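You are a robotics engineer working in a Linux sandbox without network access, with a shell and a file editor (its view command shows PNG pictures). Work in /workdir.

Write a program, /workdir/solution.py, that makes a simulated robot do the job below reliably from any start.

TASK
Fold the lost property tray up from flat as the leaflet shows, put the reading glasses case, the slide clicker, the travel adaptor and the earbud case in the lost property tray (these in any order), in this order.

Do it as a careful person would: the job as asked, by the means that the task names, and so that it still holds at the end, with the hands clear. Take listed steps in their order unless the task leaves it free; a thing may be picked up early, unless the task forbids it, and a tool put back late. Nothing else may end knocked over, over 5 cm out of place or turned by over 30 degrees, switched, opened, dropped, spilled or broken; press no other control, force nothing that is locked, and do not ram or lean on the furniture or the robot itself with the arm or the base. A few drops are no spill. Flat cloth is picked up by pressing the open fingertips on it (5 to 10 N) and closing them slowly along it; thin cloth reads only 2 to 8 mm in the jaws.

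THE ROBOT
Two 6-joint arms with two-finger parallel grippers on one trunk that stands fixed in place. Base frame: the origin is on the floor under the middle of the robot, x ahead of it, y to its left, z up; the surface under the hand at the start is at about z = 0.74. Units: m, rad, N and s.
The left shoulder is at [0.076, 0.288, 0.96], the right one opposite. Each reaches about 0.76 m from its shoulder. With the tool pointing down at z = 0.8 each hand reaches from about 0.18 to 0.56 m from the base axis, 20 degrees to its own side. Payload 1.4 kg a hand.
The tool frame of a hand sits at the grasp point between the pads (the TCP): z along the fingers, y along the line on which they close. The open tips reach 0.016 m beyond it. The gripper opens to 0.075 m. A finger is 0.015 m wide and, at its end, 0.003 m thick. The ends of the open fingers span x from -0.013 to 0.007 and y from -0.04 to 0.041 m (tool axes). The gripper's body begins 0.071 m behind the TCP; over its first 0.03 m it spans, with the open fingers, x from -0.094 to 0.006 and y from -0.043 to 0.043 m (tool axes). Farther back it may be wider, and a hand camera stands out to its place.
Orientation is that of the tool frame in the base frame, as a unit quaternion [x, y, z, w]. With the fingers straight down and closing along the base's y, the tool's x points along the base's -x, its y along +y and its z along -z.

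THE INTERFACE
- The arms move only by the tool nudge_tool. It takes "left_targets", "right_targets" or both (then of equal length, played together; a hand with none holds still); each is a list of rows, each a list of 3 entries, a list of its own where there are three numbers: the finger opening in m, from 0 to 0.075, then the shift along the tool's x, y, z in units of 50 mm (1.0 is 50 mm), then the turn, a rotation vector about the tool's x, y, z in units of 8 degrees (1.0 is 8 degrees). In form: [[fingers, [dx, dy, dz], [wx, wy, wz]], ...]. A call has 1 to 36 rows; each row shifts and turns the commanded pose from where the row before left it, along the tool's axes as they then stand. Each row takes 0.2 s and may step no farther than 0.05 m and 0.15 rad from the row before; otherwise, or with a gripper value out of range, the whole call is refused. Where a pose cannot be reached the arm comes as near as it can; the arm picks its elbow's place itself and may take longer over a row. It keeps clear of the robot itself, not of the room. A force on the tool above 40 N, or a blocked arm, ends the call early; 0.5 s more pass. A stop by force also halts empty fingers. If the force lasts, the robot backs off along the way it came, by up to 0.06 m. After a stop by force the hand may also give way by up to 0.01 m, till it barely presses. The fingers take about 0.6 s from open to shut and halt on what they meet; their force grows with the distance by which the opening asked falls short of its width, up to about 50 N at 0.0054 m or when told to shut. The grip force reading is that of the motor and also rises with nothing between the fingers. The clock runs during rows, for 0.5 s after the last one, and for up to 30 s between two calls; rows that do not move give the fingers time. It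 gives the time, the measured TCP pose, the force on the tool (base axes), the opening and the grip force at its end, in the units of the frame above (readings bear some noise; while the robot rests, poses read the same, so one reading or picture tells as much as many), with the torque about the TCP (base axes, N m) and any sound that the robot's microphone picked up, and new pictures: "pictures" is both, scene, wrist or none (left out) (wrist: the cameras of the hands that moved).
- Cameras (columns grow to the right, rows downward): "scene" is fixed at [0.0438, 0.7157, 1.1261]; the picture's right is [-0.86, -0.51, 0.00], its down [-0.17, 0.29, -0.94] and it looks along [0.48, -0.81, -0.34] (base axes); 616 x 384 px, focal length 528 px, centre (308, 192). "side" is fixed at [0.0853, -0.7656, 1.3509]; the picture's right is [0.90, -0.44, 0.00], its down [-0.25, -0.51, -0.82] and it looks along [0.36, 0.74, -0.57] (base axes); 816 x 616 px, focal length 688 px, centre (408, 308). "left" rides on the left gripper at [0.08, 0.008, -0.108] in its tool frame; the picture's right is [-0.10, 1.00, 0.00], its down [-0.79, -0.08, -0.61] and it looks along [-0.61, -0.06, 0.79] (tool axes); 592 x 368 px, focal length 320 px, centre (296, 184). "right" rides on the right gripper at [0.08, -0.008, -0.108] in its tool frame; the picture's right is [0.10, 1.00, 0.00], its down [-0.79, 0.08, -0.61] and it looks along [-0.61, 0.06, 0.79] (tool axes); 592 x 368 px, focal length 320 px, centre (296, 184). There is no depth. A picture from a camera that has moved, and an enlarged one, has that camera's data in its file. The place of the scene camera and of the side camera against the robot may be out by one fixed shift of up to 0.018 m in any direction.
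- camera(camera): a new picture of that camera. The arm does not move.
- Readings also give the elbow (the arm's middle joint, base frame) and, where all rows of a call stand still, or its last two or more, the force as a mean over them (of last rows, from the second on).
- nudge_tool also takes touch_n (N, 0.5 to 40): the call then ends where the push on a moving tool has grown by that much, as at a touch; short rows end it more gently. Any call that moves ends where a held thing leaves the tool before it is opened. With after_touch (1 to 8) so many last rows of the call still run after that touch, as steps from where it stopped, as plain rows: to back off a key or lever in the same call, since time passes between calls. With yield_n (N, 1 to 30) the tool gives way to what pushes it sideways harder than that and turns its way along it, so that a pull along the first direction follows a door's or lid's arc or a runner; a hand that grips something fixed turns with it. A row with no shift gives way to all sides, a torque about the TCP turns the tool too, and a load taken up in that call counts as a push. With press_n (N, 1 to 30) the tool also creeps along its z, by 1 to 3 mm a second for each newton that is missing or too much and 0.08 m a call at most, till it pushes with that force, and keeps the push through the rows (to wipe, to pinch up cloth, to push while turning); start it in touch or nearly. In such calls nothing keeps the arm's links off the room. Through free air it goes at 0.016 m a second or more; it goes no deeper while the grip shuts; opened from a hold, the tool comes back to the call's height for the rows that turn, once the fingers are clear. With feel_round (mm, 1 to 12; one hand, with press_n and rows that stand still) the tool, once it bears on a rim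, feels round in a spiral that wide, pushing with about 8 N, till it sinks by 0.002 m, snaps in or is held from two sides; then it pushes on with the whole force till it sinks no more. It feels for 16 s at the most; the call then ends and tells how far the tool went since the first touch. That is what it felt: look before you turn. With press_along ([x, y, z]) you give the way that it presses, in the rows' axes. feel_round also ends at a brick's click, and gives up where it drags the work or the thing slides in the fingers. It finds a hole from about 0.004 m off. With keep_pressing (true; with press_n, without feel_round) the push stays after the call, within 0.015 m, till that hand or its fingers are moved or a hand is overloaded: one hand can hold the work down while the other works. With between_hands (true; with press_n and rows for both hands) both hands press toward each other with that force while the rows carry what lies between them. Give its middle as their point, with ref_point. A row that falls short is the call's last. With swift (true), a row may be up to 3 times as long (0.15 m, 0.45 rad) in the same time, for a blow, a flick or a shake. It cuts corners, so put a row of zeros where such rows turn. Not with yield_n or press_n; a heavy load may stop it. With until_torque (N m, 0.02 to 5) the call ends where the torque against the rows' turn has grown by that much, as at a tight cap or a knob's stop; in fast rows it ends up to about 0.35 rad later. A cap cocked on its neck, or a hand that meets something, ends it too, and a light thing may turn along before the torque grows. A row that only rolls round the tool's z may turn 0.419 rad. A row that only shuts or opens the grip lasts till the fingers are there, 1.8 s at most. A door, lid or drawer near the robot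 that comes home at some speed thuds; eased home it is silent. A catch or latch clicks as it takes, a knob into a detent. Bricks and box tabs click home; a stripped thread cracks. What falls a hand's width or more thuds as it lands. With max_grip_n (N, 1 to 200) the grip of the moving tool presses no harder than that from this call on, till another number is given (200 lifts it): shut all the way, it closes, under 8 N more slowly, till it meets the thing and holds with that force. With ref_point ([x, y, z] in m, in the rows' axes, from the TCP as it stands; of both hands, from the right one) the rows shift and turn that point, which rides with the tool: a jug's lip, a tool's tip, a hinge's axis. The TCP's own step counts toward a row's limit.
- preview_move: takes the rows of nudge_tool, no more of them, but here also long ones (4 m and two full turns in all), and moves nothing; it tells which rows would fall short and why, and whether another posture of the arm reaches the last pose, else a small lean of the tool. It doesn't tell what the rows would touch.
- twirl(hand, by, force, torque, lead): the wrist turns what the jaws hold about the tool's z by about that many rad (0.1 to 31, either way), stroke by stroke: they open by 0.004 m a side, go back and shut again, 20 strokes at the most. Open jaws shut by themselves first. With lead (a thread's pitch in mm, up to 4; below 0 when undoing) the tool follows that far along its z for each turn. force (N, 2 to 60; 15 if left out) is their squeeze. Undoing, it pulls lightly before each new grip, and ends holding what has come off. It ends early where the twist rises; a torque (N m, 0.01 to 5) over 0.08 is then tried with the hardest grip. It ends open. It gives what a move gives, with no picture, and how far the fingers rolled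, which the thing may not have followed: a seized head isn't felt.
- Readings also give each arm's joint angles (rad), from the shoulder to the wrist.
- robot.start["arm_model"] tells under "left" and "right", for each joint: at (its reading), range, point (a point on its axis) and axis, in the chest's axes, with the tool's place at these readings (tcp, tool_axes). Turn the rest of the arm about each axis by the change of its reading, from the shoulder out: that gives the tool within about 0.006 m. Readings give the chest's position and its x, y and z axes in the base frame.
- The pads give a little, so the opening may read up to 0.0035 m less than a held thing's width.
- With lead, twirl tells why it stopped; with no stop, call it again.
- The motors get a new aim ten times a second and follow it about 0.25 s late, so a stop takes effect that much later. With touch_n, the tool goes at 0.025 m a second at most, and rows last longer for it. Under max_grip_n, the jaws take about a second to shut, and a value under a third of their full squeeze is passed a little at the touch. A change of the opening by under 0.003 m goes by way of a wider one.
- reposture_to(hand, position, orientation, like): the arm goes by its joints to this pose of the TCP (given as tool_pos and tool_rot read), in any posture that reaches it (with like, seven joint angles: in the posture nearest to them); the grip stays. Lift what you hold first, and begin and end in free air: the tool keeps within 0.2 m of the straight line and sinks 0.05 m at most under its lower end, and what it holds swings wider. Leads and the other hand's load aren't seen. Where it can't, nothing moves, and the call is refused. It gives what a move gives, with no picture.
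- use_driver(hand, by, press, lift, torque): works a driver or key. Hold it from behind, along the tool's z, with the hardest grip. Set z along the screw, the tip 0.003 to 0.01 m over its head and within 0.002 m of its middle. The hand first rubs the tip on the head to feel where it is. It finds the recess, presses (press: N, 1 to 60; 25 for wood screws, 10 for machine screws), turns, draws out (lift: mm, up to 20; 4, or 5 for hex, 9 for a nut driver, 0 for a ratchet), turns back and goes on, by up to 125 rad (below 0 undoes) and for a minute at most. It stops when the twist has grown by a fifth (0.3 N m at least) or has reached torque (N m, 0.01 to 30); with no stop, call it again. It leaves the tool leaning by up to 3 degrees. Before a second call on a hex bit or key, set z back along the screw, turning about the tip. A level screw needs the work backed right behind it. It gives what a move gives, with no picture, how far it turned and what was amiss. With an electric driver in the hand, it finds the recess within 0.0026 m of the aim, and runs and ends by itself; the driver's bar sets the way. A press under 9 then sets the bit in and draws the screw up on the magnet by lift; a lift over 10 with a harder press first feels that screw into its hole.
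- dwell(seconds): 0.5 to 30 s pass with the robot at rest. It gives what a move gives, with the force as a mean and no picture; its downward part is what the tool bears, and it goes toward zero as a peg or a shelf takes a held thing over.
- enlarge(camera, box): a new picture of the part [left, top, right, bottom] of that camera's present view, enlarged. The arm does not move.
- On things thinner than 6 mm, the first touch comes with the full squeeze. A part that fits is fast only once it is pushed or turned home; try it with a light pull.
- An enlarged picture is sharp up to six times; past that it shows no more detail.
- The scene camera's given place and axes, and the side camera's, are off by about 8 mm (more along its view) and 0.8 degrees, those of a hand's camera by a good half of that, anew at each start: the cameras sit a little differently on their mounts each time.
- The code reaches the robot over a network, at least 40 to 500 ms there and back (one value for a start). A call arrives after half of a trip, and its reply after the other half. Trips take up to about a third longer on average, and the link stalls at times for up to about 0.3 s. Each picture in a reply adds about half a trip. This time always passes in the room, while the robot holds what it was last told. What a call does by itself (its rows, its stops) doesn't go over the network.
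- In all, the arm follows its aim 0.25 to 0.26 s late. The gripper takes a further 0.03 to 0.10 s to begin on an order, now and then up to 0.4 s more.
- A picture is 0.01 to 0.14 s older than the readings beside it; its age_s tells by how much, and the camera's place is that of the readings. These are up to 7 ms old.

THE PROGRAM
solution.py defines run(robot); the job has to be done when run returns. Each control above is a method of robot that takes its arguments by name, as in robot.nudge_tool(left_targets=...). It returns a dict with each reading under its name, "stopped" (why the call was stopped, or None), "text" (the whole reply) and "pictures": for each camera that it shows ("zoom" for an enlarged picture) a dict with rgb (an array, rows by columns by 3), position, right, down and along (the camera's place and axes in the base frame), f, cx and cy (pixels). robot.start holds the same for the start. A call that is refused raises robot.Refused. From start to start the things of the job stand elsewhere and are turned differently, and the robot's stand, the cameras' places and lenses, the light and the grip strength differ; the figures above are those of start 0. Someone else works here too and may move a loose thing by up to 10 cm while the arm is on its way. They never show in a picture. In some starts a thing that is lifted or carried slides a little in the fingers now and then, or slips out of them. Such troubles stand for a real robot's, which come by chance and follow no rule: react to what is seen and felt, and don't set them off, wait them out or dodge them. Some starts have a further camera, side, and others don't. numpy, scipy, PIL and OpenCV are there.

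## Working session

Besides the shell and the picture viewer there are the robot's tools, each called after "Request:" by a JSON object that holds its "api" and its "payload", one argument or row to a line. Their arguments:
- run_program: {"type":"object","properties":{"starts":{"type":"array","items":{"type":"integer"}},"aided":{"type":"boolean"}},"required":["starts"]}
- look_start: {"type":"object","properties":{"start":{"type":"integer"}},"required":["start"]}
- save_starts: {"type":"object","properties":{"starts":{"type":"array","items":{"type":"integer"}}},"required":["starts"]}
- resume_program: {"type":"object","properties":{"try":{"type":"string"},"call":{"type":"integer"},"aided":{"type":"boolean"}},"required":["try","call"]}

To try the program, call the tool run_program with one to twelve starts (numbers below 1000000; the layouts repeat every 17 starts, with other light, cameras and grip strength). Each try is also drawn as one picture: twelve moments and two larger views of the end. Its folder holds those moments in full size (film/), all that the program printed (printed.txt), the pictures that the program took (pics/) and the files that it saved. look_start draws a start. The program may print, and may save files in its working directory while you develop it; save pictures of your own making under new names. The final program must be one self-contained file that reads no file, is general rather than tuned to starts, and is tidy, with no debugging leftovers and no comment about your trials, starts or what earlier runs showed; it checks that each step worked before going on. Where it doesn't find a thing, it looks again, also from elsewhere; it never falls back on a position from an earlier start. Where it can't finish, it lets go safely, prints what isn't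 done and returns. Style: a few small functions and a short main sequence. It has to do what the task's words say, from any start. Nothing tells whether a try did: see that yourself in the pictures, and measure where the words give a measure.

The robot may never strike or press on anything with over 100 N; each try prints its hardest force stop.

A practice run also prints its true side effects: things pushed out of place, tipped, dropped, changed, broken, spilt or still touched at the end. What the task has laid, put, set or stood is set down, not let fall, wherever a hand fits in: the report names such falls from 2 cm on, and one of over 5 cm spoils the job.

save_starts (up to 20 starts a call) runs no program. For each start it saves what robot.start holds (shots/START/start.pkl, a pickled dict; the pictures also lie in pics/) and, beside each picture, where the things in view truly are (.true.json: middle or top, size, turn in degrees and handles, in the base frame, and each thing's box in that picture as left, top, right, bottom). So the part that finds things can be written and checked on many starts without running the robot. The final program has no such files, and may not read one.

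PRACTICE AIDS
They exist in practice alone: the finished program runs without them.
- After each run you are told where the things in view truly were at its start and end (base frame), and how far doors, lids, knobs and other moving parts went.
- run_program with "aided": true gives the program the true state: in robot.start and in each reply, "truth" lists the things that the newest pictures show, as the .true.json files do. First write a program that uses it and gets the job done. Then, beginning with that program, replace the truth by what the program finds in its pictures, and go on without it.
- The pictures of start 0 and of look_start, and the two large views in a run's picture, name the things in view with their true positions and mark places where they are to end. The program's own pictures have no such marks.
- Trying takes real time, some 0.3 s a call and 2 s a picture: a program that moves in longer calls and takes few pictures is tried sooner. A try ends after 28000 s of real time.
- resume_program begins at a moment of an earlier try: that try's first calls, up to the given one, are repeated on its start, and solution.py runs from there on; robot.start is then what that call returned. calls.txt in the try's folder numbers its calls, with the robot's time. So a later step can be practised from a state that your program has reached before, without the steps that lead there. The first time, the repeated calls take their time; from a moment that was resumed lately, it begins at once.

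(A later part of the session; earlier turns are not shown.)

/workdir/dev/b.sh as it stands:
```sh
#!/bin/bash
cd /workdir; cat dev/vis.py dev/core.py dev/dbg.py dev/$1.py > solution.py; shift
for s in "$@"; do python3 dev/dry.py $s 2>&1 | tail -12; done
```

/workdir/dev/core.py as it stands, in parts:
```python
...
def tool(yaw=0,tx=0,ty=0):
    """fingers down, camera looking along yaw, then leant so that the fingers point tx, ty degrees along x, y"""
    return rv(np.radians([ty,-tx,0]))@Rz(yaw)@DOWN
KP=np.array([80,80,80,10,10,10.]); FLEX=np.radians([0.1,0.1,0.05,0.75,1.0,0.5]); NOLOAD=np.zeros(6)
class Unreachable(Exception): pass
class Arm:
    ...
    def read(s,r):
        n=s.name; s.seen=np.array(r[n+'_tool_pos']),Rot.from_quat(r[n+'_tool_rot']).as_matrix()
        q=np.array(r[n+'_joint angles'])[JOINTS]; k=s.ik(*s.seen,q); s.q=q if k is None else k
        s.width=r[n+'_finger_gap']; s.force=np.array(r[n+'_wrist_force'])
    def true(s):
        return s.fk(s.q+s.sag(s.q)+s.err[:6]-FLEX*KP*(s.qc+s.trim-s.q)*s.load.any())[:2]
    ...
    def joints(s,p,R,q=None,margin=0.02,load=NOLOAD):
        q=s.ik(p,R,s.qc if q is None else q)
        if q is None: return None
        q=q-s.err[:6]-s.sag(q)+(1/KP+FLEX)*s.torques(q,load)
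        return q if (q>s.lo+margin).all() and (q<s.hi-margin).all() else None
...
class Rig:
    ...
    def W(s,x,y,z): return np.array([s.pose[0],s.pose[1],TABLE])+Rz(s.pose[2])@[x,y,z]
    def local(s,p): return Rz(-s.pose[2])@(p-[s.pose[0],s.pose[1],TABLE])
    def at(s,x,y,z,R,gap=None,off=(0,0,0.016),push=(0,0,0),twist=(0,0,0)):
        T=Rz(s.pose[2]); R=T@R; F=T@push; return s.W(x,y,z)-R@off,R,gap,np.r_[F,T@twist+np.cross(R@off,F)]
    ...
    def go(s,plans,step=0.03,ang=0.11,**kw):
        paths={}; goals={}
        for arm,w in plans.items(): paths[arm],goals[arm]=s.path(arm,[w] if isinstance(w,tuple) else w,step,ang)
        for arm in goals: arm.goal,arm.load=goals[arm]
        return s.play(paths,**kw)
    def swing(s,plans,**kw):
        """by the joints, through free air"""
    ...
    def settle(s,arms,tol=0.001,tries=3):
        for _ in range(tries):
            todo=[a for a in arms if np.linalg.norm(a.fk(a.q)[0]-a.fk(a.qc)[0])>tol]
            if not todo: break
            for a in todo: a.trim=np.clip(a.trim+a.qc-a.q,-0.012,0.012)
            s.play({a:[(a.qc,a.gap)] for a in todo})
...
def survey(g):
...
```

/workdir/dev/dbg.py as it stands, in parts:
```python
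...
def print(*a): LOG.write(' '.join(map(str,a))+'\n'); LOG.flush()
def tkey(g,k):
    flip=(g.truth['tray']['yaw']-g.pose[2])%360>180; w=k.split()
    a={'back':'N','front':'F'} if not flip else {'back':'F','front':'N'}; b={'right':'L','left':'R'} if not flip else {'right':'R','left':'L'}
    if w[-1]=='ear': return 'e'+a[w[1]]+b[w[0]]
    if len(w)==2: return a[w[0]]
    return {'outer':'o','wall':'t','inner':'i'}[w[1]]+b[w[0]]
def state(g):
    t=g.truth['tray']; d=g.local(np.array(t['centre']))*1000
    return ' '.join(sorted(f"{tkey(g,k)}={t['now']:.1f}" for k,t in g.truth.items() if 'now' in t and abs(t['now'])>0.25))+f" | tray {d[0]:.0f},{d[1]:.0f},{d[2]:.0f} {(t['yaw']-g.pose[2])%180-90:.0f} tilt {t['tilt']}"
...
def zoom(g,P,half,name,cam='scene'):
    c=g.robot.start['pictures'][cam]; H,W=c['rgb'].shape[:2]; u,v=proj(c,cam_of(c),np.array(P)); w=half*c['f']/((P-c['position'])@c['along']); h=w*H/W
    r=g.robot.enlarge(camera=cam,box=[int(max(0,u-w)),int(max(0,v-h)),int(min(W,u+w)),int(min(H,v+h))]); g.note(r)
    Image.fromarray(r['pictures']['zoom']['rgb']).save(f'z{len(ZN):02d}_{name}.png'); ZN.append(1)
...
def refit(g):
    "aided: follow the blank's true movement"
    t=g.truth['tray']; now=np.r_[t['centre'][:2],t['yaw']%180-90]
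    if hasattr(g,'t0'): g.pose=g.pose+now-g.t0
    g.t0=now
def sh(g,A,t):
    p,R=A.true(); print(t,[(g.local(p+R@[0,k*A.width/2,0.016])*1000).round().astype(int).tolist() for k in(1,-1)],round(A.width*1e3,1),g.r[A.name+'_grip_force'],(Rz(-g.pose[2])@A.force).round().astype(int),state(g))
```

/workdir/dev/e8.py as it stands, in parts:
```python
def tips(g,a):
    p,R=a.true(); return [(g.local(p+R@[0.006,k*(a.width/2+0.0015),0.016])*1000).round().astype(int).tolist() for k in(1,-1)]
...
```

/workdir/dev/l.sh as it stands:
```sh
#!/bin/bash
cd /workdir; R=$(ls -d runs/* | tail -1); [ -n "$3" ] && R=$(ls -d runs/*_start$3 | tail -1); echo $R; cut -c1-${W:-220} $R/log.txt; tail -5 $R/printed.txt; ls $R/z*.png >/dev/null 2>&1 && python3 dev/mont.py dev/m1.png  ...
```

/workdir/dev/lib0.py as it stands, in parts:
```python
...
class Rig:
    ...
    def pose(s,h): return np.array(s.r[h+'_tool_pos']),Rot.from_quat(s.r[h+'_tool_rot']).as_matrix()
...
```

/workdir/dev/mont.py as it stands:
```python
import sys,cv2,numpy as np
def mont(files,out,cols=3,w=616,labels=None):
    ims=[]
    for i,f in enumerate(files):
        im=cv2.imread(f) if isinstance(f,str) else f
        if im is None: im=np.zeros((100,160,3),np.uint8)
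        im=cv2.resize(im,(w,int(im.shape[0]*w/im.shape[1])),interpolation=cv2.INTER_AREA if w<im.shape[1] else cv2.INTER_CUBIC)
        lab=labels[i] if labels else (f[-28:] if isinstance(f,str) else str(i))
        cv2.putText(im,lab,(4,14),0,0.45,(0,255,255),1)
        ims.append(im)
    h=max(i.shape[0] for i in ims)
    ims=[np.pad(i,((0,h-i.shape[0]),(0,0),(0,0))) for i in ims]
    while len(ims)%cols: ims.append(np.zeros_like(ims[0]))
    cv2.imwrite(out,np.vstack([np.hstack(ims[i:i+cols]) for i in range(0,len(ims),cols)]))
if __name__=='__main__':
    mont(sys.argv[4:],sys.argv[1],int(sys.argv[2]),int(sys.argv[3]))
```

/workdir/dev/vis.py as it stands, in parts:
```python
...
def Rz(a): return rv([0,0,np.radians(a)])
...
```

```bash
cd /workdir && sed -i 's/KP=np.array(\[80,80,80,10,10,10.\])/KP=np.array([76,76,76,10.5,10.5,11.])/' dev/core.py && cat > dev/e15.py <<'E'
def ang(g,key):
    return next(t['now'] for k,t in g.truth.items() if 'now' in t and tkey(g,k)==key)
def trial(g,A,a,Y,S,N,M0,top,d=0.016):
    out=np.array([a,0,0.]); yaw=-90*A.side; sg=-np.sign(tool(yaw)[:,1]@out); key='F' if a>0 else 'N'
    def P(x,z,rho,gap,w=None,down=0,M=0,inw=0):
        return g.at(a*(0.0765-x),Y,z,tool(yaw,a*rho),gap,(0,sg*(gap if w is None else w)/2,0.016),(-a*inw,0,-down),(0,-a*M,0))
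    g.go({A:P(d,0.012,-2.4,0.075)},hold=1,max_grip_n=S); g.settle([A])
    g.go({A:P(d,0.003,-2.4,0.075,down=10,M=M0)})
    g.go({A:P(d,0.003,-2.4,0.05,0.053+d,12,M0)},hold=6); L=[f'closed {A.width*1e3:.1f} {g.r[A.name+"_grip_force"]:.0f}']
    w=A.width
    for rho in(-2.4,1,4,6,8,10,12,14,16,19,22,26,30):
        g.go({A:P(d,0.003,rho,0.05,w,N,0.012*max(rho,0)+0.1*(rho>0),2)})
        p,R=A.true(); tips=[g.local(p+R@[0,k*A.width/2,0.016])*1e3 for k in(-sg,sg)]
        th=ang(g,key); L.append(f'{th:.1f}:{A.width*1e3:.1f}/{g.r[A.name+"_grip_force"]:.0f}/{tips[0][2]-tips[1][2]:.1f}')
        if A.width<0.052 or th>top: break
    print(key,'S',S,'N',N,'M0',M0,(Rz(-g.pose[2])@A.force).round(),' '.join(L))
    g.go({A:[P(d,0.003,-2.4,0.075,down=3),P(d,0.02,-2.4,0.075)]},hold=1); refit(g)
def run(robot):
    g=Rig(robot); survey(g); L,A=g.arms; print(state(g)); refit(g)
    for a in(-1,1):
        g.swing({A:g.at(a*0.1,-0.085,0.06,tool(90),0.075)})
        for S,N,M0,top in((4,20,-0.7,12.5),(7,20,-0.7,12.5),(7,20,0,12.5),(10,20,-0.7,12.5),(14,22,-0.7,12.5),(14,22,-0.7,40),(17,24,-0.7,40)):
            trial(g,A,a,-0.085,S,N,M0,top)
        print(state(g))
        p,R=A.goal; g.go({A:(p+[0,0,0.06],R,None)})
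E
dev/b.sh e15 4
```

```text
Traceback (most recent call last):
  File "/workdir/dev/dry.py", line 39, in <module>
    G={}; exec(src,G); G['calibrate']=lambda g,p:None; G['run'](Fake(int(sys.argv[1]))); print('dry done')
                                                       ~~~~~~~~^^^^^^^^^^^^^^^^^^^^^^^^
  File "<string>", line 353, in run
  File "<string>", line 211, in swing
Unreachable: right hand cannot reach [ 0.518 -0.074  0.816]
```

Request:
{"api": "run_program", "payload": {
  "starts": [4],
  "aided": true
}}

```text
start 4: the program ran to its end; ended at 233 s after 187 calls; force stops 1, the hardest at 40 N; side effects: none; picture: runs/023_start4/film.png
truly, at the start (base frame, m): lost property tray middle [0.401, -0.001, 0.741], turned 97.0 degrees; reading glasses case middle [0.439, 0.33, 0.756], turned -54.0 degrees; lost property tray inside top [0.397, -0.002, 0.743], turned 97.0 degrees; slide clicker middle [0.426, -0.485, 0.75], turned 120.0 degrees; travel adaptor middle [0.309, -0.352, 0.759], turned -102.0 degrees; earbud case middle [0.292, 0.314, 0.752], turned 23.0 degrees; lost property tray right back ear middle [0.282, 0.14, 0.741], turned to 0.0 degrees (shut 90.0, open 0.0); lost property tray right outer wall middle [0.384, 0.148, 0.741], turned to 0.0 degrees (shut 90.0, open 0.0); lost property tray right wall top middle [0.38, 0.177, 0.741], turned to 0.0 degrees (shut 90.0, open 0.0); lost property tray right inner wall middle [0.377, 0.207, 0.741], turned to 0.0 degrees (shut 90.0, open 0.0); lost property tray back wall middle [0.299, -0.013, 0.741], turned to 0.0 degrees (shut 90.0, open 0.0); lost property tray right front ear middle [0.485, 0.164, 0.741], turned to 0.0 degrees (shut 90.0, open 0.0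); lost property tray left back ear middle [0.318, -0.166, 0.741], turned to 0.0 degrees (shut 90.0, open 0.0); lost property tray front wall middle [0.504, 0.011, 0.741], turned to 0.0 degrees (shut 90.0, open 0.0); lost property tray left wall top middle [0.422, -0.18, 0.741], turned to 0.0 degrees (shut 90.0, open 0.0); lost property tray left outer wall middle [0.419, -0.15, 0.741], turned to 0.0 degrees (shut 90.0, open 0.0)
truly, at the end (base frame, m): lost property tray middle [0.38, -0.003, 0.741], turned 95.0 degrees; reading glasses case middle [0.439, 0.33, 0.756], turned -54.0 degrees; lost property tray inside top [0.376, -0.003, 0.743], turned 95.0 degrees; slide clicker middle [0.426, -0.485, 0.75], turned 120.0 degrees; travel adaptor middle [0.309, -0.352, 0.759], turned -102.0 degrees; earbud case middle [0.292, 0.314, 0.752], turned 23.0 degrees; lost property tray left front ear middle [0.494, -0.148, 0.747], turned to 0.0 degrees (shut 90.0, open 0.0); lost property tray front wall middle [0.483, 0.006, 0.747], turned to 11.8 degrees (shut 90.0, open 0.0); lost property tray left outer wall middle [0.393, -0.152, 0.742], turned to 0.2 degrees (shut 90.0, open 0.0); lost property tray left wall top middle [0.395, -0.182, 0.742], turned to -0.0 degrees (shut 90.0, open 0.0); lost property tray left inner wall middle [0.398, -0.211, 0.742], turned to -0.0 degrees (shut 90.0, open 0.0); card tray leaflet middle [0.706, -0.111, 0.873], turned -80.0 degrees; lost property tray left back ear middle [0.292, -0.165, 0.747], turned to 0.0 degrees (shut 90.0, open 0.0); lost property tray back wall middle [0.278, -0.011, 0.747], turned to 11.4 degrees (shut 90.0, open 0.0); lost property tray right inner wall middle [0.363, 0.206, 0.742], turned to -0.0 degrees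 (shut 90.0, open 0.0); lost property tray right front ear middle [0.468, 0.16, 0.747], turned to 0.2 degrees (shut 90.0, open 0.0)
truly, parts that move: lost property tray right back ear turns from 90 (shut) to 0 (open) degrees: 0 at the start, 0 to 0.2 on the way, 0.2 at the end; lost property tray right outer wall turns from 90 (shut) to 0 (open) degrees: 0 at the start, 0 to 0.5 on the way, 0.3 at the end; lost property tray right wall top turns from 90 (shut) to 0 (open) degrees: 0 at the start, 0 to 0 on the way, 0 at the end; lost property tray right inner wall turns from 90 (shut) to 0 (open) degrees: 0 at the start, 0 to 0 on the way, -0 at the end; lost property tray back wall turns from 90 (shut) to 0 (open) degrees: 0 at the start, 0 to 31.4 on the way, 11.4 at the end; lost property tray right front ear turns from 90 (shut) to 0 (open) degrees: 0 at the start, 0 to 0.4 on the way, 0.2 at the end; lost property tray left back ear turns from 90 (shut) to 0 (open) degrees: 0 at the start, 0 to 0.2 on the way, 0 at the end; lost property tray front wall turns from 90 (shut) to 0 (open) degrees: 0 at the start, 0 to 28.8 on the way, 11.8 at the end
```

```bash
cd /workdir && W=330 dev/l.sh
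```

```text
runs/023_start4
coarse [0.41 0.   6.  ]
CAL [ 0.3934 -0.0021  6.8707] 1310 1636 0.18 [2, 2] [(array([ 0.4, -0.6, -0.5,  2. ,  1.1,  1.4]), array([-0.2,  0.3, -2. ])), (array([ 1.2, -0.9, -0.3,  1.2,  2.5, -1.5]), array([-1.7, -2.8,  2.2]))]
 | tray 8,0,1 0 tilt 0
N S 4 N 20 M0 -0.7 [ 2.  0. 22.] closed 66.8 3 0.2:66.7/2/-3.1 4.6:66.2/5/0.9 7.6:66.1/4/3.8 0.0:64.9/0/6.5 0.0:51.8/0/6.1
N S 7 N 20 M0 -0.7 [-5.  0. 22.] closed 64.4 10 0.9:64.4/10/-2.4 4.6:64.5/10/1.0 8.9:63.9/9/5.1 10.8:63.8/8/6.6 13.4:63.6/8/9.1
N S 7 N 20 M0 0 [-0.  2. 20.] closed 61.4 7 0.1:61.4/7/-2.6 4.0:61.3/6/1.0 7.6:61.2/6/4.3 9.5:61.1/5/6.4 0.0:50.0/0/6.9
N S 10 N 20 M0 -0.7 [-8. -0. 23.] closed 64.7 11 0.3:64.2/10/-3.0 4.1:64.1/9/0.5 7.7:64.0/8/3.9 10.3:63.9/8/6.2 13.1:63.6/7/8.8
N S 14 N 22 M0 -0.7 [-6. -0. 23.] closed 67.0 13 0.2:67.0/13/-3.2 4.6:67.2/12/0.9 8.2:67.1/11/4.3 10.5:67.0/10/6.4 13.5:66.6/9/9.2
N S 14 N 22 M0 -0.7 [-2.  2. 23.] closed 65.1 8 0.2:64.8/17/-3.1 4.1:64.7/17/0.5 8.1:64.6/16/4.3 10.5:64.5/14/6.4 12.9:64.4/14/8.7 0.1:51.7/0/8.3
N S 17 N 24 M0 -0.7 [-0.  0. 24.] closed 67.5 12 0.7:67.4/12/-2.9 4.6:67.3/11/0.7 8.2:67.2/11/4.1 11.0:66.6/17/6.6 13.4:67.1/16/9.0 16.2:66.2/14/11.6 18.8:66.1/13/14.0 21.2:65.8/10/16.0 24.4:65.4/15/18.9 27.8:64.8/13/21.6 31.4:61.7/11/24.5 11.4:49.9/0/22.7
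N=11.4 | tray 8,0,1 0 tilt 0
F S 4 N 20 M0 -0.7 [ 3.  1. 21.] closed 66.9 7 -0.0:66.7/7/-2.5 3.9:66.6/6/1.2 7.5:66.3/5/4.4 10.4:66.2/5/7.3 0.0:49.6/0/6.2
F S 7 N 20 M0 -0.7 [ 8.  1. 19.] closed 63.5 5 0.7:63.5/5/-2.2 0.6:57.9/0/2.0 0.6:51.6/0/3.7
F S 7 N 20 M0 0 [ 2. -0. 18.] closed 62.7 6 1.8:62.7/7/-1.0 5.3:62.6/5/2.2 8.5:62.6/5/5.1 10.8:62.6/4/7.8 0.0:50.0/0/7.7
STOP stopped in row 3 (right hand): the force on the tool passed its limit at 40 N (the readings are from after the stop); the commanded pose is now the measured one []
F S 10 N 20 M0 -0.7 [ 5.  2. 21.] closed 62.8 14 0.7:62.7/14/-2.2 5.0:62.6/13/2.2 8.1:62.5/12/5.0 10.3:62.5/11/6.9 12.6:62.5/10/8.8
F S 14 N 22 M0 -0.7 [ 6.  1. 22.] closed 65.1 12 0.6:65.1/12/-2.4 4.8:65.2/11/1.7 8.6:64.9/10/5.0 10.8:64.6/9/7.0 13.3:64.5/9/9.3
F S 14 N 22 M0 -0.7 [ 0.  0. 24.] closed 58.3 14 2.1:58.2/14/-1.1 5.6:58.0/13/2.1 9.0:58.1/12/5.3 10.9:57.7/11/7.1 13.4:58.0/11/9.3 15.8:57.9/10/11.6 17.9:57.5/10/13.4 20.0:57.4/8/15.2 22.3:56.4/11/17.2 25.5:56.1/10/19.9 28.8:55.6/8/22.5 9.6:49.6/0/23.1
F S 17 N 24 M0 -0.7 [-3. -2. 24.] closed 51.7 4 11.9:51.7/10/-0.2
F=11.8 N=11.4 oL=0.3 | tray 8,0,1 0 tilt 0
```

```bash
cd /workdir && cat >> dev/dbg.py <<'E'
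def ang(g,key):
    return next(t['now'] for k,t in g.truth.items() if 'now' in t and tkey(g,k)==key)
def brief(g,A,key):
    f=Rz(-g.pose[2])@A.force
    return f"{ang(g,key):.0f}°/{A.width*1e3:.0f}mm/{g.r[A.name+'_grip_force']:.0f}N/({f[0]:.0f},{f[1]:.0f},{f[2]:.0f})"
E
cat > dev/e16.py <<'E'
sin=lambda a:np.sin(np.radians(a)); cos=lambda a:np.cos(np.radians(a))
K=0.011
def cycle(g,A,a,Y,rest,top,S=15,N=24,inw=5):
    yaw=-90*A.side; sg=-np.sign(tool(yaw)[0,1]*a); key='F' if a>0 else 'N'; d=min(0.069-0.053*cos(rest),0.04); r0=-2.4 if rest<5 else -1
    def P(z,rho,gap,w=None,down=0,M=0,inw=0):
        return g.at(a*(0.0765-d),Y,z,tool(yaw,a*rho),gap,(0,sg*(gap if w is None else w)/2,0.016),(-a*inw,0,-down),(0,-a*M,0))
    def width(rho):
        h=0.053*sin(rest)+d*sin(max(rho,0)); return d*cos(rho)+(np.sqrt(0.053**2-h*h) if h<0.043 and rest<40 else 0.003)
    g.go({A:P(0.011,r0,0.075)},hold=1,max_grip_n=S); g.settle([A]); L=[]
    if rest<5:
        g.go({A:P(0.003,r0,0.075,down=10,M=-0.7)}); g.go({A:P(0.003,r0,0.04,width(0),12,-0.7)},hold=6)
    else:
        g.go({A:P(0.003,r0,0.075,down=N-4)}); g.go({A:P(0.003,r0,0.0,width(0),N,0,2)},hold=5)
    L.append(brief(g,A,key)); shut=0.04 if rest<5 else 0
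    for rs in((3,8,15),(22,30),(37,top)):
        g.go({A:[P(0.003,r,shut,width(r),N,min(0.3,0.1+0.012*r),inw) for r in rs if r<=top]},ang=0.06); L.append(brief(g,A,key))
        if rest<5 and A.width<0.045: break
    w=A.width
    g.go({A:[P(0.003,max(rs[-1]-15,0),0.075,w,N-8),P(0.003,10,0.075,down=10),P(0.003,0,0.075,down=4),P(0.011,0,0.075)]},ang=0.13); refit(g)
    print(key,f'd={d*1e3:.0f}',' '.join(L),'->',ang(g,key),g.pose); return ang(g,key)
def crush(g,A,a,Y,rest,top):
    key='F' if a>0 else 'N'
    def T(th,V,dz=0):
        M=K*min(max(th-rest,0),0.4*th+9); V=max(V,0); H=(M+V*0.053*cos(th))/(0.053*sin(th))
        if th>120: H=0; V=M/(-0.053*cos(th)) if V else 0
        return g.at(a*(0.0765+0.053*cos(th)+0.0015*sin(th)),Y,0.0015+0.053*sin(th)+0.0015*abs(cos(th))+dz,tool(0,0),0.03,(0,0,0.016),(-a*H,0,-V))
    g.swing({A:T(rest,0,0.03)}); g.go({A:T(rest,0,0.006)},hold=1); g.settle([A]); g.go({A:T(rest,6)}); sh(g,A,'on')
    for ts in((80,85,90),(97,104,111),(118,125,135),(145,top)):
        g.go({A:[T(t,np.interp(t,[75,90,120],[12,16,20])) for t in ts]}); sh(g,A,f' {ts[-1]}')
    zoom(g,g.W(0,0,0.05),0.25,'pushed','side')
    rest=0.6*(top-15)
    g.go({A:[T(t,np.interp(t,[rest,120],[2,14])) for t in np.arange(top,rest,-12)]+[T(rest,0,0.02)]}); sh(g,A,'free'); refit(g)
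def run(robot):
    g=Rig(robot); survey(g); L,A=g.arms; print(state(g)); refit(g); Y=-0.09
    for a in(1,-1):
        try:
            g.swing({A:g.at(a*0.095,Y,0.06,tool(90),0.075)}); rest=0
            for i in range(8):
                rest=cycle(g,A,a,Y,rest,30 if rest<5 else 45)
                if rest>66: break
            p,R=A.goal; g.go({A:(p+[0,0,0.07],R,None)})
            crush(g,A,a,-0.05,rest,160)
        except Unreachable as e: print(e)
        p,R=A.goal; g.go({A:(p+[0,0,0.06],R,None)})
    print(state(g))
E
cat > /tmp/t2.py <<'E'
import pickle,sys
exec(open('/workdir/dev/vis.py').read()); exec(open('/workdir/dev/core.py').read())
class Rb: start=pickle.load(open('/workdir/shots/4/start.pkl','rb'))
g=Rig(Rb); L,A=g.arms
print(np.degrees(A.lo).round(),np.degrees(A.hi).round())
def ok(a,Y,rho,d,N):
    yaw=90; sg=-np.sign(tool(yaw)[0,1]*a); q=A.at
    for r,n in((0,0),(rho/2,N/2),(rho,N)):
        w=g.at(a*(0.0765-d),Y,0.003,tool(yaw,a*r),0,(0,sg*(0.075 if r==0 else 0.04)/2,0.016),(-a*n/5,0,-n))
        q=A.joints(w[0],w[1],q,load=w[3])
        if q is None: return False
    return True
for y in(0.03,0,-0.05,-0.12):
  for psi in(-20,-10,0,10,20):
    out=[]
    for a,rho,d in((1,-2.4,0.016),(1,45,0.035),(-1,30,0.03),(-1,45,0.035)):
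        xs=[]
        for x in np.arange(0.3,0.53,0.01):
            g.pose=np.array([x,y,psi])
            if ok(a,-0.095,rho,d,24): xs.append(round(x,2))
        out.append(f'{min(xs)}-{max(xs)}' if xs else 'none')
    print(y,psi,out)
E
python3 /tmp/t2.py
```

```text
[-148.  -88.    2.  -88.    2. -118.] [173. 118. 175.  88. 178. 118.]
0.03 -20 ['0.3-0.45', '0.3-0.47', '0.3-0.48', '0.3-0.43']
0.03 -10 ['0.3-0.43', '0.3-0.45', '0.3-0.46', '0.3-0.41']
0.03 0 ['0.3-0.41', '0.3-0.43', '0.3-0.45', '0.3-0.38']
0.03 10 ['0.3-0.39', '0.3-0.42', '0.3-0.43', '0.3-0.36']
0.03 20 ['0.3-0.38', '0.3-0.4', '0.3-0.42', '0.3-0.34']
0 -20 ['0.3-0.47', '0.3-0.48', '0.3-0.49', '0.3-0.44']
0 -10 ['0.3-0.45', '0.3-0.47', '0.3-0.48', '0.3-0.42']
0 0 ['0.3-0.43', '0.3-0.45', '0.3-0.46', '0.3-0.4']
0 10 ['0.3-0.41', '0.3-0.43', '0.3-0.45', '0.3-0.38']
0 20 ['0.3-0.4', '0.3-0.42', '0.3-0.44', '0.3-0.37']
-0.05 -20 ['0.3-0.49', '0.3-0.5', '0.3-0.52', '0.3-0.46']
-0.05 -10 ['0.3-0.47', '0.3-0.49', '0.3-0.5', '0.3-0.44']
-0.05 0 ['0.3-0.45', '0.3-0.47', '0.3-0.49', '0.3-0.43']
-0.05 10 ['0.3-0.44', '0.3-0.46', '0.3-0.48', '0.3-0.41']
-0.05 20 ['0.3-0.43', '0.3-0.45', '0.3-0.46', '0.3-0.4']
-0.12 -20 ['0.3-0.51', '0.3-0.52', '0.3-0.53', '0.3-0.48']
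-0.12 -10 ['0.3-0.49', '0.3-0.51', '0.3-0.52', '0.3-0.46']
-0.12 0 ['0.3-0.48', '0.3-0.49', '0.3-0.51', '0.3-0.45']
-0.12 10 ['0.3-0.46', '0.3-0.48', '0.3-0.5', '0.3-0.44']
-0.12 20 ['0.3-0.45', '0.3-0.47', '0.3-0.49', '0.3-0.43']
```

```bash
cd /workdir && sed -i 's/L,A=g.arms; print(state(g)); refit(g); Y=-0.09/A,R=g.arms; print(state(g)); refit(g); Y=0.095/; s/0.06,tool(90),0.075/0.06,tool(-90*A.side),0.075/; s/crush(g,A,a,-0.05,rest,160)/crush(g,A,a,0.06,rest,160)/' dev/e16.py && dev/b.sh e16 4; cat /tmp/dry/log.txt | cut -c1-150 | tail -5
```

```text
<string>:361: RuntimeWarning: invalid value encountered in scalar divide
Traceback (most recent call last):
  File "/workdir/dev/dry.py", line 39, in <module>
    G={}; exec(src,G); G['calibrate']=lambda g,p:None; G['run'](Fake(int(sys.argv[1]))); print('dry done')
                                                       ~~~~~~~~^^^^^^^^^^^^^^^^^^^^^^^^
  File "<string>", line 381, in run
  File "<string>", line 203, in go
  File "<string>", line 180, in path
Unreachable: left hand cannot reach [0.498 0.105 0.897]
F d=16 0°/40mm/0N/(-1,-0,-1) 0°/40mm/0N/(-1,-0,-1) -> 0.0 [0.41 0.   6.  ]
F d=16 0°/40mm/0N/(-1,-0,-1) 0°/40mm/0N/(-1,-0,-1) -> 0.0 [0.41 0.   6.  ]
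F d=16 0°/40mm/0N/(-1,-0,-1) 0°/40mm/0N/(-1,-0,-1) -> 0.0 [0.41 0.   6.  ]
F d=16 0°/40mm/0N/(-1,-0,-1) 0°/40mm/0N/(-1,-0,-1) -> 0.0 [0.41 0.   6.  ]
left hand cannot reach [0.533 0.073 0.789]
```

Request:
{"api": "run_program", "payload": {
  "starts": [4],
  "aided": true
}}

```text
start 4: the program ran to its end; ended at 219 s after 135 calls; force stops 0; side effects: none; picture: runs/024_start4/film.png
truly, at the start (base frame, m): lost property tray middle [0.401, -0.001, 0.741], turned 97.0 degrees; reading glasses case middle [0.439, 0.33, 0.756], turned -54.0 degrees; lost property tray inside top [0.397, -0.002, 0.743], turned 97.0 degrees; slide clicker middle [0.426, -0.485, 0.75], turned 120.0 degrees; travel adaptor middle [0.309, -0.352, 0.759], turned -102.0 degrees; earbud case middle [0.292, 0.314, 0.752], turned 23.0 degrees; lost property tray right back ear middle [0.282, 0.14, 0.741], turned to 0.0 degrees (shut 90.0, open 0.0); lost property tray right outer wall middle [0.384, 0.148, 0.741], turned to 0.0 degrees (shut 90.0, open 0.0); lost property tray right wall top middle [0.38, 0.177, 0.741], turned to 0.0 degrees (shut 90.0, open 0.0); lost property tray right inner wall middle [0.377, 0.207, 0.741], turned to 0.0 degrees (shut 90.0, open 0.0); lost property tray back wall middle [0.299, -0.013, 0.741], turned to 0.0 degrees (shut 90.0, open 0.0); lost property tray right front ear middle [0.485, 0.164, 0.741], turned to 0.0 degrees (shut 90.0, open 0.0); lost property tray left back ear middle [0.318, -0.166, 0.741], turned to 0.0 degrees (shut 90.0, open 0.0); lost property tray front wall middle [0.504, 0.011, 0.741], turned to 0.0 degrees (shut 90.0, open 0.0); lost property tray left wall top middle [0.422, -0.18,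 0.741], turned to 0.0 degrees (shut 90.0, open 0.0); lost property tray left outer wall middle [0.419, -0.15, 0.741], turned to 0.0 degrees (shut 90.0, open 0.0)
truly, at the end (base frame, m): lost property tray middle [0.416, -0.015, 0.741], turned 104.0 degrees; reading glasses case middle [0.439, 0.33, 0.756], turned -54.0 degrees; lost property tray inside top [0.413, -0.016, 0.743], turned 104.0 degrees; slide clicker middle [0.426, -0.485, 0.75], turned 120.0 degrees; travel adaptor middle [0.309, -0.352, 0.759], turned -102.0 degrees; earbud case middle [0.292, 0.314, 0.752], turned 23.0 degrees; lost property tray back wall middle [0.328, -0.037, 0.764], turned to 57.9 degrees (shut 90.0, open 0.0); lost property tray right back ear middle [0.293, 0.114, 0.763], turned to 0.1 degrees (shut 90.0, open 0.0); lost property tray right outer wall middle [0.381, 0.13, 0.742], turned to 0.1 degrees (shut 90.0, open 0.0); lost property tray right wall top middle [0.374, 0.159, 0.742], turned to 0.0 degrees (shut 90.0, open 0.0); lost property tray right inner wall middle [0.367, 0.188, 0.742], turned to -0.0 degrees (shut 90.0, open 0.0); lost property tray front wall middle [0.506, 0.006, 0.763], turned to 53.5 degrees (shut 90.0, open 0.0); lost property tray left back ear middle [0.365, -0.186, 0.763], turned to -0.0 degrees (shut 90.0, open 0.0); lost property tray right front ear middle [0.469, 0.156, 0.762], turned to 0.1 degrees (shut 90.0, open 0.0); lost property tray left outer wall middle [0.452, -0.161, 0.742], turned to 0.0 degrees (shut 90.0, open 0.0); lost property tray left wall top middle [0.459, -0.19, 0.742], turned to -0.0 degrees (shut 90.0, open 0.0)
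truly, parts that move: lost property tray right back ear turns from 90 (shut) to 0 (open) degrees: 0 at the start, -3.1 to 0.7 on the way, 0.1 at the end; lost property tray right outer wall turns from 90 (shut) to 0 (open) degrees: 0 at the start, 0 to 0.6 on the way, 0.1 at the end; lost property tray right wall top turns from 90 (shut) to 0 (open) degrees: 0 at the start, 0 to 0 on the way, 0 at the end; lost property tray right inner wall turns from 90 (shut) to 0 (open) degrees: 0 at the start, 0 to 0 on the way, -0 at the end; lost property tray back wall turns from 90 (shut) to 0 (open) degrees: 0 at the start, -0.6 to 137.9 on the way, 57.9 at the end; lost property tray right front ear turns from 90 (shut) to 0 (open) degrees: 0 at the start, 0 to 0.3 on the way, 0.1 at the end; lost property tray left back ear turns from 90 (shut) to 0 (open) degrees: 0 at the start, -3.1 to 0.1 on the way, -0 at the end; lost property tray front wall turns from 90 (shut) to 0 (open) degrees: 0 at the start, 0 to 132.2 on the way, 53.5 at the end
```

```bash
cd /workdir && W=230 dev/l.sh 2 600
```

```text
runs/024_start4
coarse [0.41 0.   6.  ]
CAL [ 0.3932 -0.0022  6.9273] 1317 1637 0.18 [2, 2] [(array([ 0.4, -0.6, -0.4,  2.1,  1.1,  1.5]), array([-0.3,  0.2, -2. ])), (array([ 1.2, -1. , -0.2,  1.2,  2.5, -1.5]), array([-1.7, -2.8,  2.2]))]
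 | tray 8,0,1 0 tilt 0
F d=16 1°/46mm/10N/(-7,6,13) 0°/40mm/0N/(5,-1,24) -> 0.1 [ 0.3882 -0.0042  6.9273]
F d=16 0°/52mm/7N/(11,-7,10) 18°/49mm/11N/(7,-3,25) 32°/49mm/11N/(6,-2,23) 32°/49mm/11N/(6,-2,24) -> 10.8 [ 0.3862 -0.0042  6.9273]
F d=17 11°/64mm/15N/(2,-1,26) 31°/62mm/12N/(7,-3,27) 40°/50mm/4N/(5,-4,27) 54°/50mm/12N/(6,-5,24) -> 21.0 [ 0.3802 -0.0072  7.9273]
F d=20 21°/64mm/11N/(3,-2,24) 43°/61mm/10N/(5,-1,26) 53°/46mm/17N/(2,3,25) 68°/46mm/15N/(6,-2,25) -> 31.5 [ 0.3732 -0.0092  7.9273]
F d=24 48°/52mm/9N/(2,-2,25) 92°/25mm/2N/(-2,1,25) 116°/7mm/4N/(1,2,25) 132°/2mm/22N/(6,-2,24) -> 68.1 [ 0.3682 -0.0112  8.9273]
on [[86, 80, 42], [85, 50, 42]] 29.7 0.1 [ 5 -3  3] F=51.4 | tray -10,-9,6 7 tilt 3
 90 [[38, 98, 5], [38, 69, 2]] 29.7 0.0 [ 9 -5  1] F=48.6 | tray -28,-16,60 23 tilt 49
 111 [[37, 98, 6], [37, 69, 3]] 29.6 0.0 [-3  5  7] F=48.6 | tray -28,-16,60 23 tilt 49
 135 [[37, 97, 6], [37, 67, 4]] 29.5 0.1 [ 7 -5  6] F=48.6 | tray -28,-16,60 23 tilt 49
 160 [[38, 96, 6], [38, 68, 4]] 28.9 0.1 [ 9 -3 13] F=48.6 | tray -28,-16,60 23 tilt 49
free [[76, 76, 68], [76, 47, 67]] 29.7 0.1 [ 0 -1 -3] F=52.6 eNL=0.7 | tray -21,-20,2 10 tilt 0
STOP None [('left hand out of reach, approached as far as the arm can', "row 1 (row 1: the arm would meet the robot's body; short by 0.009 m and 0.0 rad)")]
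STOP None [('left hand out of reach, approached as far as the arm can', "row 1 (row 1: the arm would meet the robot's body; short by 0.022 m and 0.017 rad)")]
STOP None [('left hand out of reach, approached as far as the arm can', "row 1 (row 1: the arm would meet the robot's body; short by 0.023 m and 0.017 rad)")]
N d=16 0°/57mm/0N/(2,-1,-0) 0°/40mm/0N/(-3,-2,25) -> 0.2 [ 0.3432 -0.0352 18.9273]
STOP None [('left hand out of reach, approached as far as the arm can', "row 1 (row 1: the arm would meet the robot's body; short by 0.004 m and 0.017 rad)")]
STOP None [('left hand out of reach, approached as far as the arm can', "row 1 (row 1: the arm would meet the robot's body; short by 0.007 m and 0.017 rad)")]
STOP None [('left hand out of reach, approached as far as the arm can', "row 1 (row 1: the arm would meet the robot's body; short by 0.009 m and 0.017 rad)")]
N d=16 0°/57mm/0N/(-2,6,1) 0°/40mm/0N/(-4,1,24) -> 0.1 [ 0.3442 -0.0342 18.9273]
STOP None [('left hand out of reach, approached as far as the arm can', "row 3 (row 3: the arm would meet the robot's body; short by 0.007 m and 0.0 rad)")]
N d=16 -0°/52mm/8N/(-4,3,24) 0°/40mm/0N/(-5,-1,33) -> 0.1 [ 0.3472 -0.0342 17.9273]
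N d=16 0°/72mm/17N/(-7,2,21) 26°/70mm/15N/(-8,1,33) 47°/64mm/10N/(-9,4,30) 47°/64mm/10N/(-6,-0,29) -> 19.9 [ 0.3522 -0.0322 16.9273]
N d=19 20°/74mm/11N/(-3,2,32) 45°/69mm/14N/(-6,-1,31) 69°/61mm/9N/(-7,4,29) 88°/49mm/8N/(-11,6,27) -> 43.2 [ 0.3572 -0.0312 15.9273]
N d=30 71°/44mm/1N/(-6,-2,32) 104°/29mm/11N/(-6,0,30) 132°/8mm/10N/(-7,3,28) 138°/3mm/16N/(-9,2,24) -> 74.0 [ 0.3702 -0.0272 14.9273]
on [[-99, 77, 53], [-99, 47, 53]] 30.5 0.1 [-5  5 12] F=53.3 N=64.9 eNL=-0.9 eNR=-0.8 | tray 9,-2,2 0 tilt 0
 90 [[-51, 96, 8], [-51, 65, 6]] 31.1 0.1 [-1  0  1] F=53.5 N=55.3 eNL=-0.3 eNR=-0.3 | tray 39,-3,65 -12 tilt 55
 111 [[-51, 97, 7], [-50, 66, 4]] 31.1 0.1 [-4  6  6] F=53.5 N=53.7 | tray 42,-3,64 -13 tilt 54
 135 [[-50, 97, 7], [-51, 67, 4]] 30.5 0.0 [-5  4 10] F=53.5 N=48.9 | tray 46,-4,60 -13 tilt 49
 160 [[-51, 97, 7], [-52, 67, 5]] 30.4 0.0 [-3  1 16] F=53.5 N=46.0 | tray 49,-5,57 -13 tilt 47
free [[-74, 81, 59], [-74, 50, 59]] 30.8 0.1 [ 0  1 -4] F=53.5 N=57.6 | tray 47,0,1 -1 tilt 0
F=53.5 N=57.9 | tray 8,-1,1 0 tilt 0
```

```bash
cd /workdir && cat dev/e9.py; for r in runs/01[5-7]*; do if grep -q "roll" $r/log.txt; then echo $r; cut -c1-130 $r/log.txt | head -30; fi; done 2>/dev/null | head -60
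```

```text
def roll_lift(g,A,E,dyaw,yaw,over,name,creep=0,gap=0.075,rise=0.009,r0=-3,r1=35,tw=8):
    """dyaw: direction of push; yaw: tool yaw (+-90 from dyaw)"""
    E=np.array([*E,0]); d=Rz(dyaw)@[1,0,0]; sg=-np.sign(tool(yaw)[:,1]@d); off=np.array([-0.007,sg*gap/2,0.016])
    def P(s,z,roll,twist,lean=0):
        "s,z of the heel; twist>0: heel leads"
        R=rv(np.radians(lean)*np.cross(d,[0,0,1]))@Rz(yaw-sg*twist)@tool(0,roll); return g.at(*(E+s*d+[0,0,z]),R,gap,off)
    def sh(t):
        p,R=A.true(); print(t,[(g.local(p+R@[x,off[1],0.016])*1000).round(1).tolist() for x in(-0.007,0.006)],state(g))
    g.swing({A:P(-0.012,0.06,r0,tw,5)}); g.go({A:P(-0.008,0.01,r0,tw,5)},hold=1); g.settle([A]); sh(name+' above')
    g.go({A:P(-0.008,-0.003,r0,tw,5)},step=0.005); sh(' down')
    g.go({A:P(over,-0.001,r0,tw,5)},step=0.005); sh(' push')
    g.go({A:P(over,rise,r0,tw,5)},step=0.004); sh(' lift')
    for i in range(creep): g.note(g.robot.dwell(seconds=2)); print('    ',state(g))
    g.go({A:P(over,rise+0.002,r1,tw,5)},ang=0.1); sh(' roll')
    g.go({A:P(over,rise+0.002,r1,-tw,20)},ang=0.1); sh(' swap'); snap(g,A,name+'swap')
    g.go({A:P(over+0.003,0.025,r1,-tw,20)},step=0.005); sh(' up')
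    return P,sh
def run(robot):
    g=Rig(robot); survey(g); L,R=g.arms; print(state(g))
    for A,B,b,over in((L,R,1,0.018),(R,L,-1,0.025)):
        H=lambda z:g.at(0,-0.06*b,z,tool(0,0,15*b),0)
        g.swing({B:H(0.08)}); g.go({B:H(-0.025)},step=0.01)
        P,sh=roll_lift(g,A,(0,0.233*b),-90*b,0,over,f'end{b}',3*(b>0))
        for s,z in((0.03,0.04),(0.05,0.04),(0.07,0.04),(0.09,0.04),(0.105,0.04)):
            g.go({A:P(s,z,35,0,20)},step=0.005); sh(f'  {s}')
        zoom(g,g.W(0,0.12*b,0.04),0.2,'held','side' if b<0 else 'scene')
        g.go({A:P(0.0,0.04,35,0,20)},step=0.01); print('  back',state(g))
        for i in range(2): g.note(robot.dwell(seconds=5)); print('    ',state(g))
        g.go({A:P(-0.02,0.15,35,0,20),B:H(0.12)}); g.swing({a:home(a) for a in g.arms})
runs/015_start16
coarse [ 0.345  0.035 -2.   ]
CAL [0.3249 0.0466 0.2717] 1274 1633 0.15 [2, 2] [(array([-1.9, -0.5,  0. ,  4. ,  0.4,  0.7]), array([-7.6,  1.3,  5.3])), (array
 | tray 7,-9,1 -2 tilt 0
end1 above [[-0.5, 240.8, 10.0], [-13.4, 242.7, 10.6]]  | tray 8,-8,1 -2 tilt 0
 down [[0.7, 241.4, 0.5], [-12.1, 243.2, 1.0]]  | tray 8,-8,1 -2 tilt 0
 push [[-0.2, 232.0, 1.8], [-13.1, 233.8, 2.5]] oL=0.6 | tray 8,-8,1 -2 tilt 0
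 lift [[-0.2, 232.2, 7.0], [-13.1, 234.1, 7.8]] iL=0.5 oL=2.5 tL=0.8 | tray 8,-8,1 -2 tilt 0
     iL=0.5 oL=2.5 tL=0.8 | tray 8,-8,1 -2 tilt 0
     iL=0.5 oL=2.5 tL=0.8 | tray 8,-8,1 -2 tilt 0
     iL=0.6 oL=2.5 tL=0.9 | tray 8,-8,1 -2 tilt 0
 roll [[-1.7, 231.5, 12.6], [-12.4, 232.4, 5.2]] iL=4.0 tL=4.6 | tray 8,-8,1 -2 tilt 0
 swap [[-1.3, 235.5, 11.3], [-11.7, 231.8, 4.5]] iL=2.7 oL=0.9 tL=2.8 | tray 8,-8,1 -2 tilt 0
 up [[-1.2, 234.0, 22.1], [-11.6, 230.2, 15.3]] iL=3.3 oL=5.3 tL=3.8 | tray 8,-8,1 -2 tilt 0
  0.03 [[-1.1, 228.5, 36.5], [-11.7, 225.9, 29.3]] iL=7.4 oL=8.4 tL=8.1 | tray 8,-8,1 -2 tilt 0
  0.05 [[-0.5, 225.7, 37.0], [-10.9, 223.4, 29.6]] iL=11.1 oL=5.5 tL=11.5 | tray 8,-8,1 -2 tilt 0
  0.07 [[0.1, 221.3, 38.3], [-10.2, 219.2, 30.7]] iL=18.2 tL=17.8 | tray 8,-8,1 -2 tilt 0
  0.09 [[1.1, 218.5, 39.7], [-9.0, 216.6, 31.8]] iL=20.7 tL=17.8 | tray 8,-8,1 -2 tilt 0
  0.105 [[1.6, 215.4, 42.2], [-8.5, 213.9, 34.1]] iL=24.9 tL=17.2 | tray 8,-8,1 -2 tilt 0
  back iL=8.9 tL=5.7 | tray 8,-8,1 -2 tilt 0
     iL=8.9 tL=5.7 | tray 8,-8,1 -2 tilt 0
     iL=8.8 tL=5.7 | tray 8,-8,1 -2 tilt 0
end-1 above [[0.9, -240.6, 9.5], [-11.9, -242.5, 10.0]] iL=8.8 tL=5.7 | tray 8,-8,1 -2 tilt 0
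 down [[1.0, -240.0, 0.4], [-11.8, -241.9, 0.9]] iL=8.8 tL=5.7 | tray 8,-8,1 -2 tilt 0
 push [[-2.0, -228.5, 1.3], [-14.8, -230.4, 2.0]] iL=8.8 iR=0.5 tL=5.7 tR=0.7 | tray 8,-8,1 -2 tilt 0
 lift [[-2.2, -228.5, 5.8], [-15.0, -230.4, 6.6]] iL=8.8 iR=0.7 oR=2.1 tL=5.7 tR=0.9 | tray 8,-8,1 -2 tilt 0
STOP None [('right hand out of reach, approached as far as the arm can', "row 7 (row 7: the arm would meet the robot's body; short
 roll [[-1.0, -228.2, 9.1], [-12.4, -229.5, 3.1]] iL=8.8 iR=2.1 tL=5.7 tR=2.1 | tray 8,-8,1 -2 tilt 0
STOP None [('right hand out of reach, approached as far as the arm can', "row 1 (row 1: the arm would meet the robot's body; short
 swap [[-0.7, -228.2, 8.8], [-12.2, -229.5, 2.8]] iL=8.8 iR=2.1 tL=5.7 tR=2.0 | tray 8,-8,1 -2 tilt 0
 up [[-4.4, -230.2, 16.0], [-14.9, -226.4, 9.3]] iL=8.8 iR=1.9 oR=2.7 tL=5.7 tR=2.2 | tray 7,-8,1 -3 tilt 0
runs/017_start4
coarse [0.41 0.   6.  ]
CAL [ 0.3933 -0.0025  6.8548] 1317 1634 0.18 [2, 2] [(array([ 0.5, -0.6, -0.5,  2. ,  1.2,  1.5]), array([-0.3,  0.3, -2.1])), (ar
 | tray 8,1,1 0 tilt 0
hold [-6.6  5.2 13. ]
near above [[-139.1, -12.5, 10.7]] [-2.4 -1.9  1.4]  | tray 10,-2,2 0 tilt 0
 down [[-138.5, -13.2, 2.9]] [-1.7 -1.4  3.3]  | tray 10,-2,2 0 tilt 0
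 push [[-119.8, -17.9, 3.7]] [-12.4  -6.7   4.7] N=0.8 | tray 19,-6,1 -1 tilt 0
 lift [[-118.6, -18.7, 6.5]] [-2.1  0.7 -1.4] F=0.5 N=0.9 | tray 21,-6,2 -1 tilt 0
 roll [[-115.4, -16.9, 3.4]] [-2.6 -1.9  3.3]  | tray 23,-8,1 -1 tilt 0
 swap [[-114.1, -13.4, 3.2]] [-1.9 -2.7  3.4]  | tray 24,-8,2 -1 tilt 0
 up [[-113.1, -15.3, 8.6]] [-2.7 -0.3 -3.5] F=1.4 | tray 25,-10,3 -1 tilt 1
  30 [[-106.8, -12.0, 21.1]] [ 3.7  2.  -1.3]  | tray 27,-11,1 0 tilt 0
  40 [[-104.8, -11.9, 23.8]] [ 0.1  0.9 -2.5]  | tray 27,-11,1 0 tilt 0
  50 [[-98.1, -12.0, 29.5]] [-0.4  0.1 -1.1]  | tray 27,-11,1 0 tilt 0
  60 [[-91.8, -11.3, 33.6]] [-0.7 -0.6 -1.8]  | tray 27,-11,1 0 tilt 0
  back [[-135.5, -12.1, 19.6]] [ 2.7  0.7 -1.3]  | tray 27,-11,1 0 tilt 0
fold 90 [[-73.7, -20.3, 39.7]] [-2.5 -1.   0.7]  | tray 26,-11,1 0 tilt 0
   back [[-105.1, -22.5, 22.2]] [ 2.1 -0.3 -1.8]  | tray 26,-11,1 0 tilt 0
      | tray 26,-11,1 0 tilt 0
fold 90 [[-74.6, -20.5, 39.6]] [-1.9 -0.4  0.2]  | tray 26,-11,1 0 tilt 0
   back [[-104.0, -21.0, 23.2]] [ 7.   3.2 -3. ]  | tray 26,-11,1 0 tilt 0
      | tray 26,-11,1 0 tilt 0
fold 115 [[-58.6, -21.3, 36.9]] [-1.4 -0.1  0.4]  | tray 27,-11,1 0 tilt 0
   back [[-91.9, -21.4, 33.5]] [ 4.9  3.1 -1.3]  | tray 27,-11,1 0 tilt 0
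      | tray 27,-11,1 0 tilt 0
fold 140 [[-44.6, -19.5, 25.1]] [-1.3 -0.4  0.7]  | tray 26,-12,1 0 tilt 0
   back [[-74.0, -22.1, 36.3]] [ 2.8  1.1 -1. ]  | tray 26,-12,1 0 tilt 0
      | tray 27,-12,1 0 tilt 0
```

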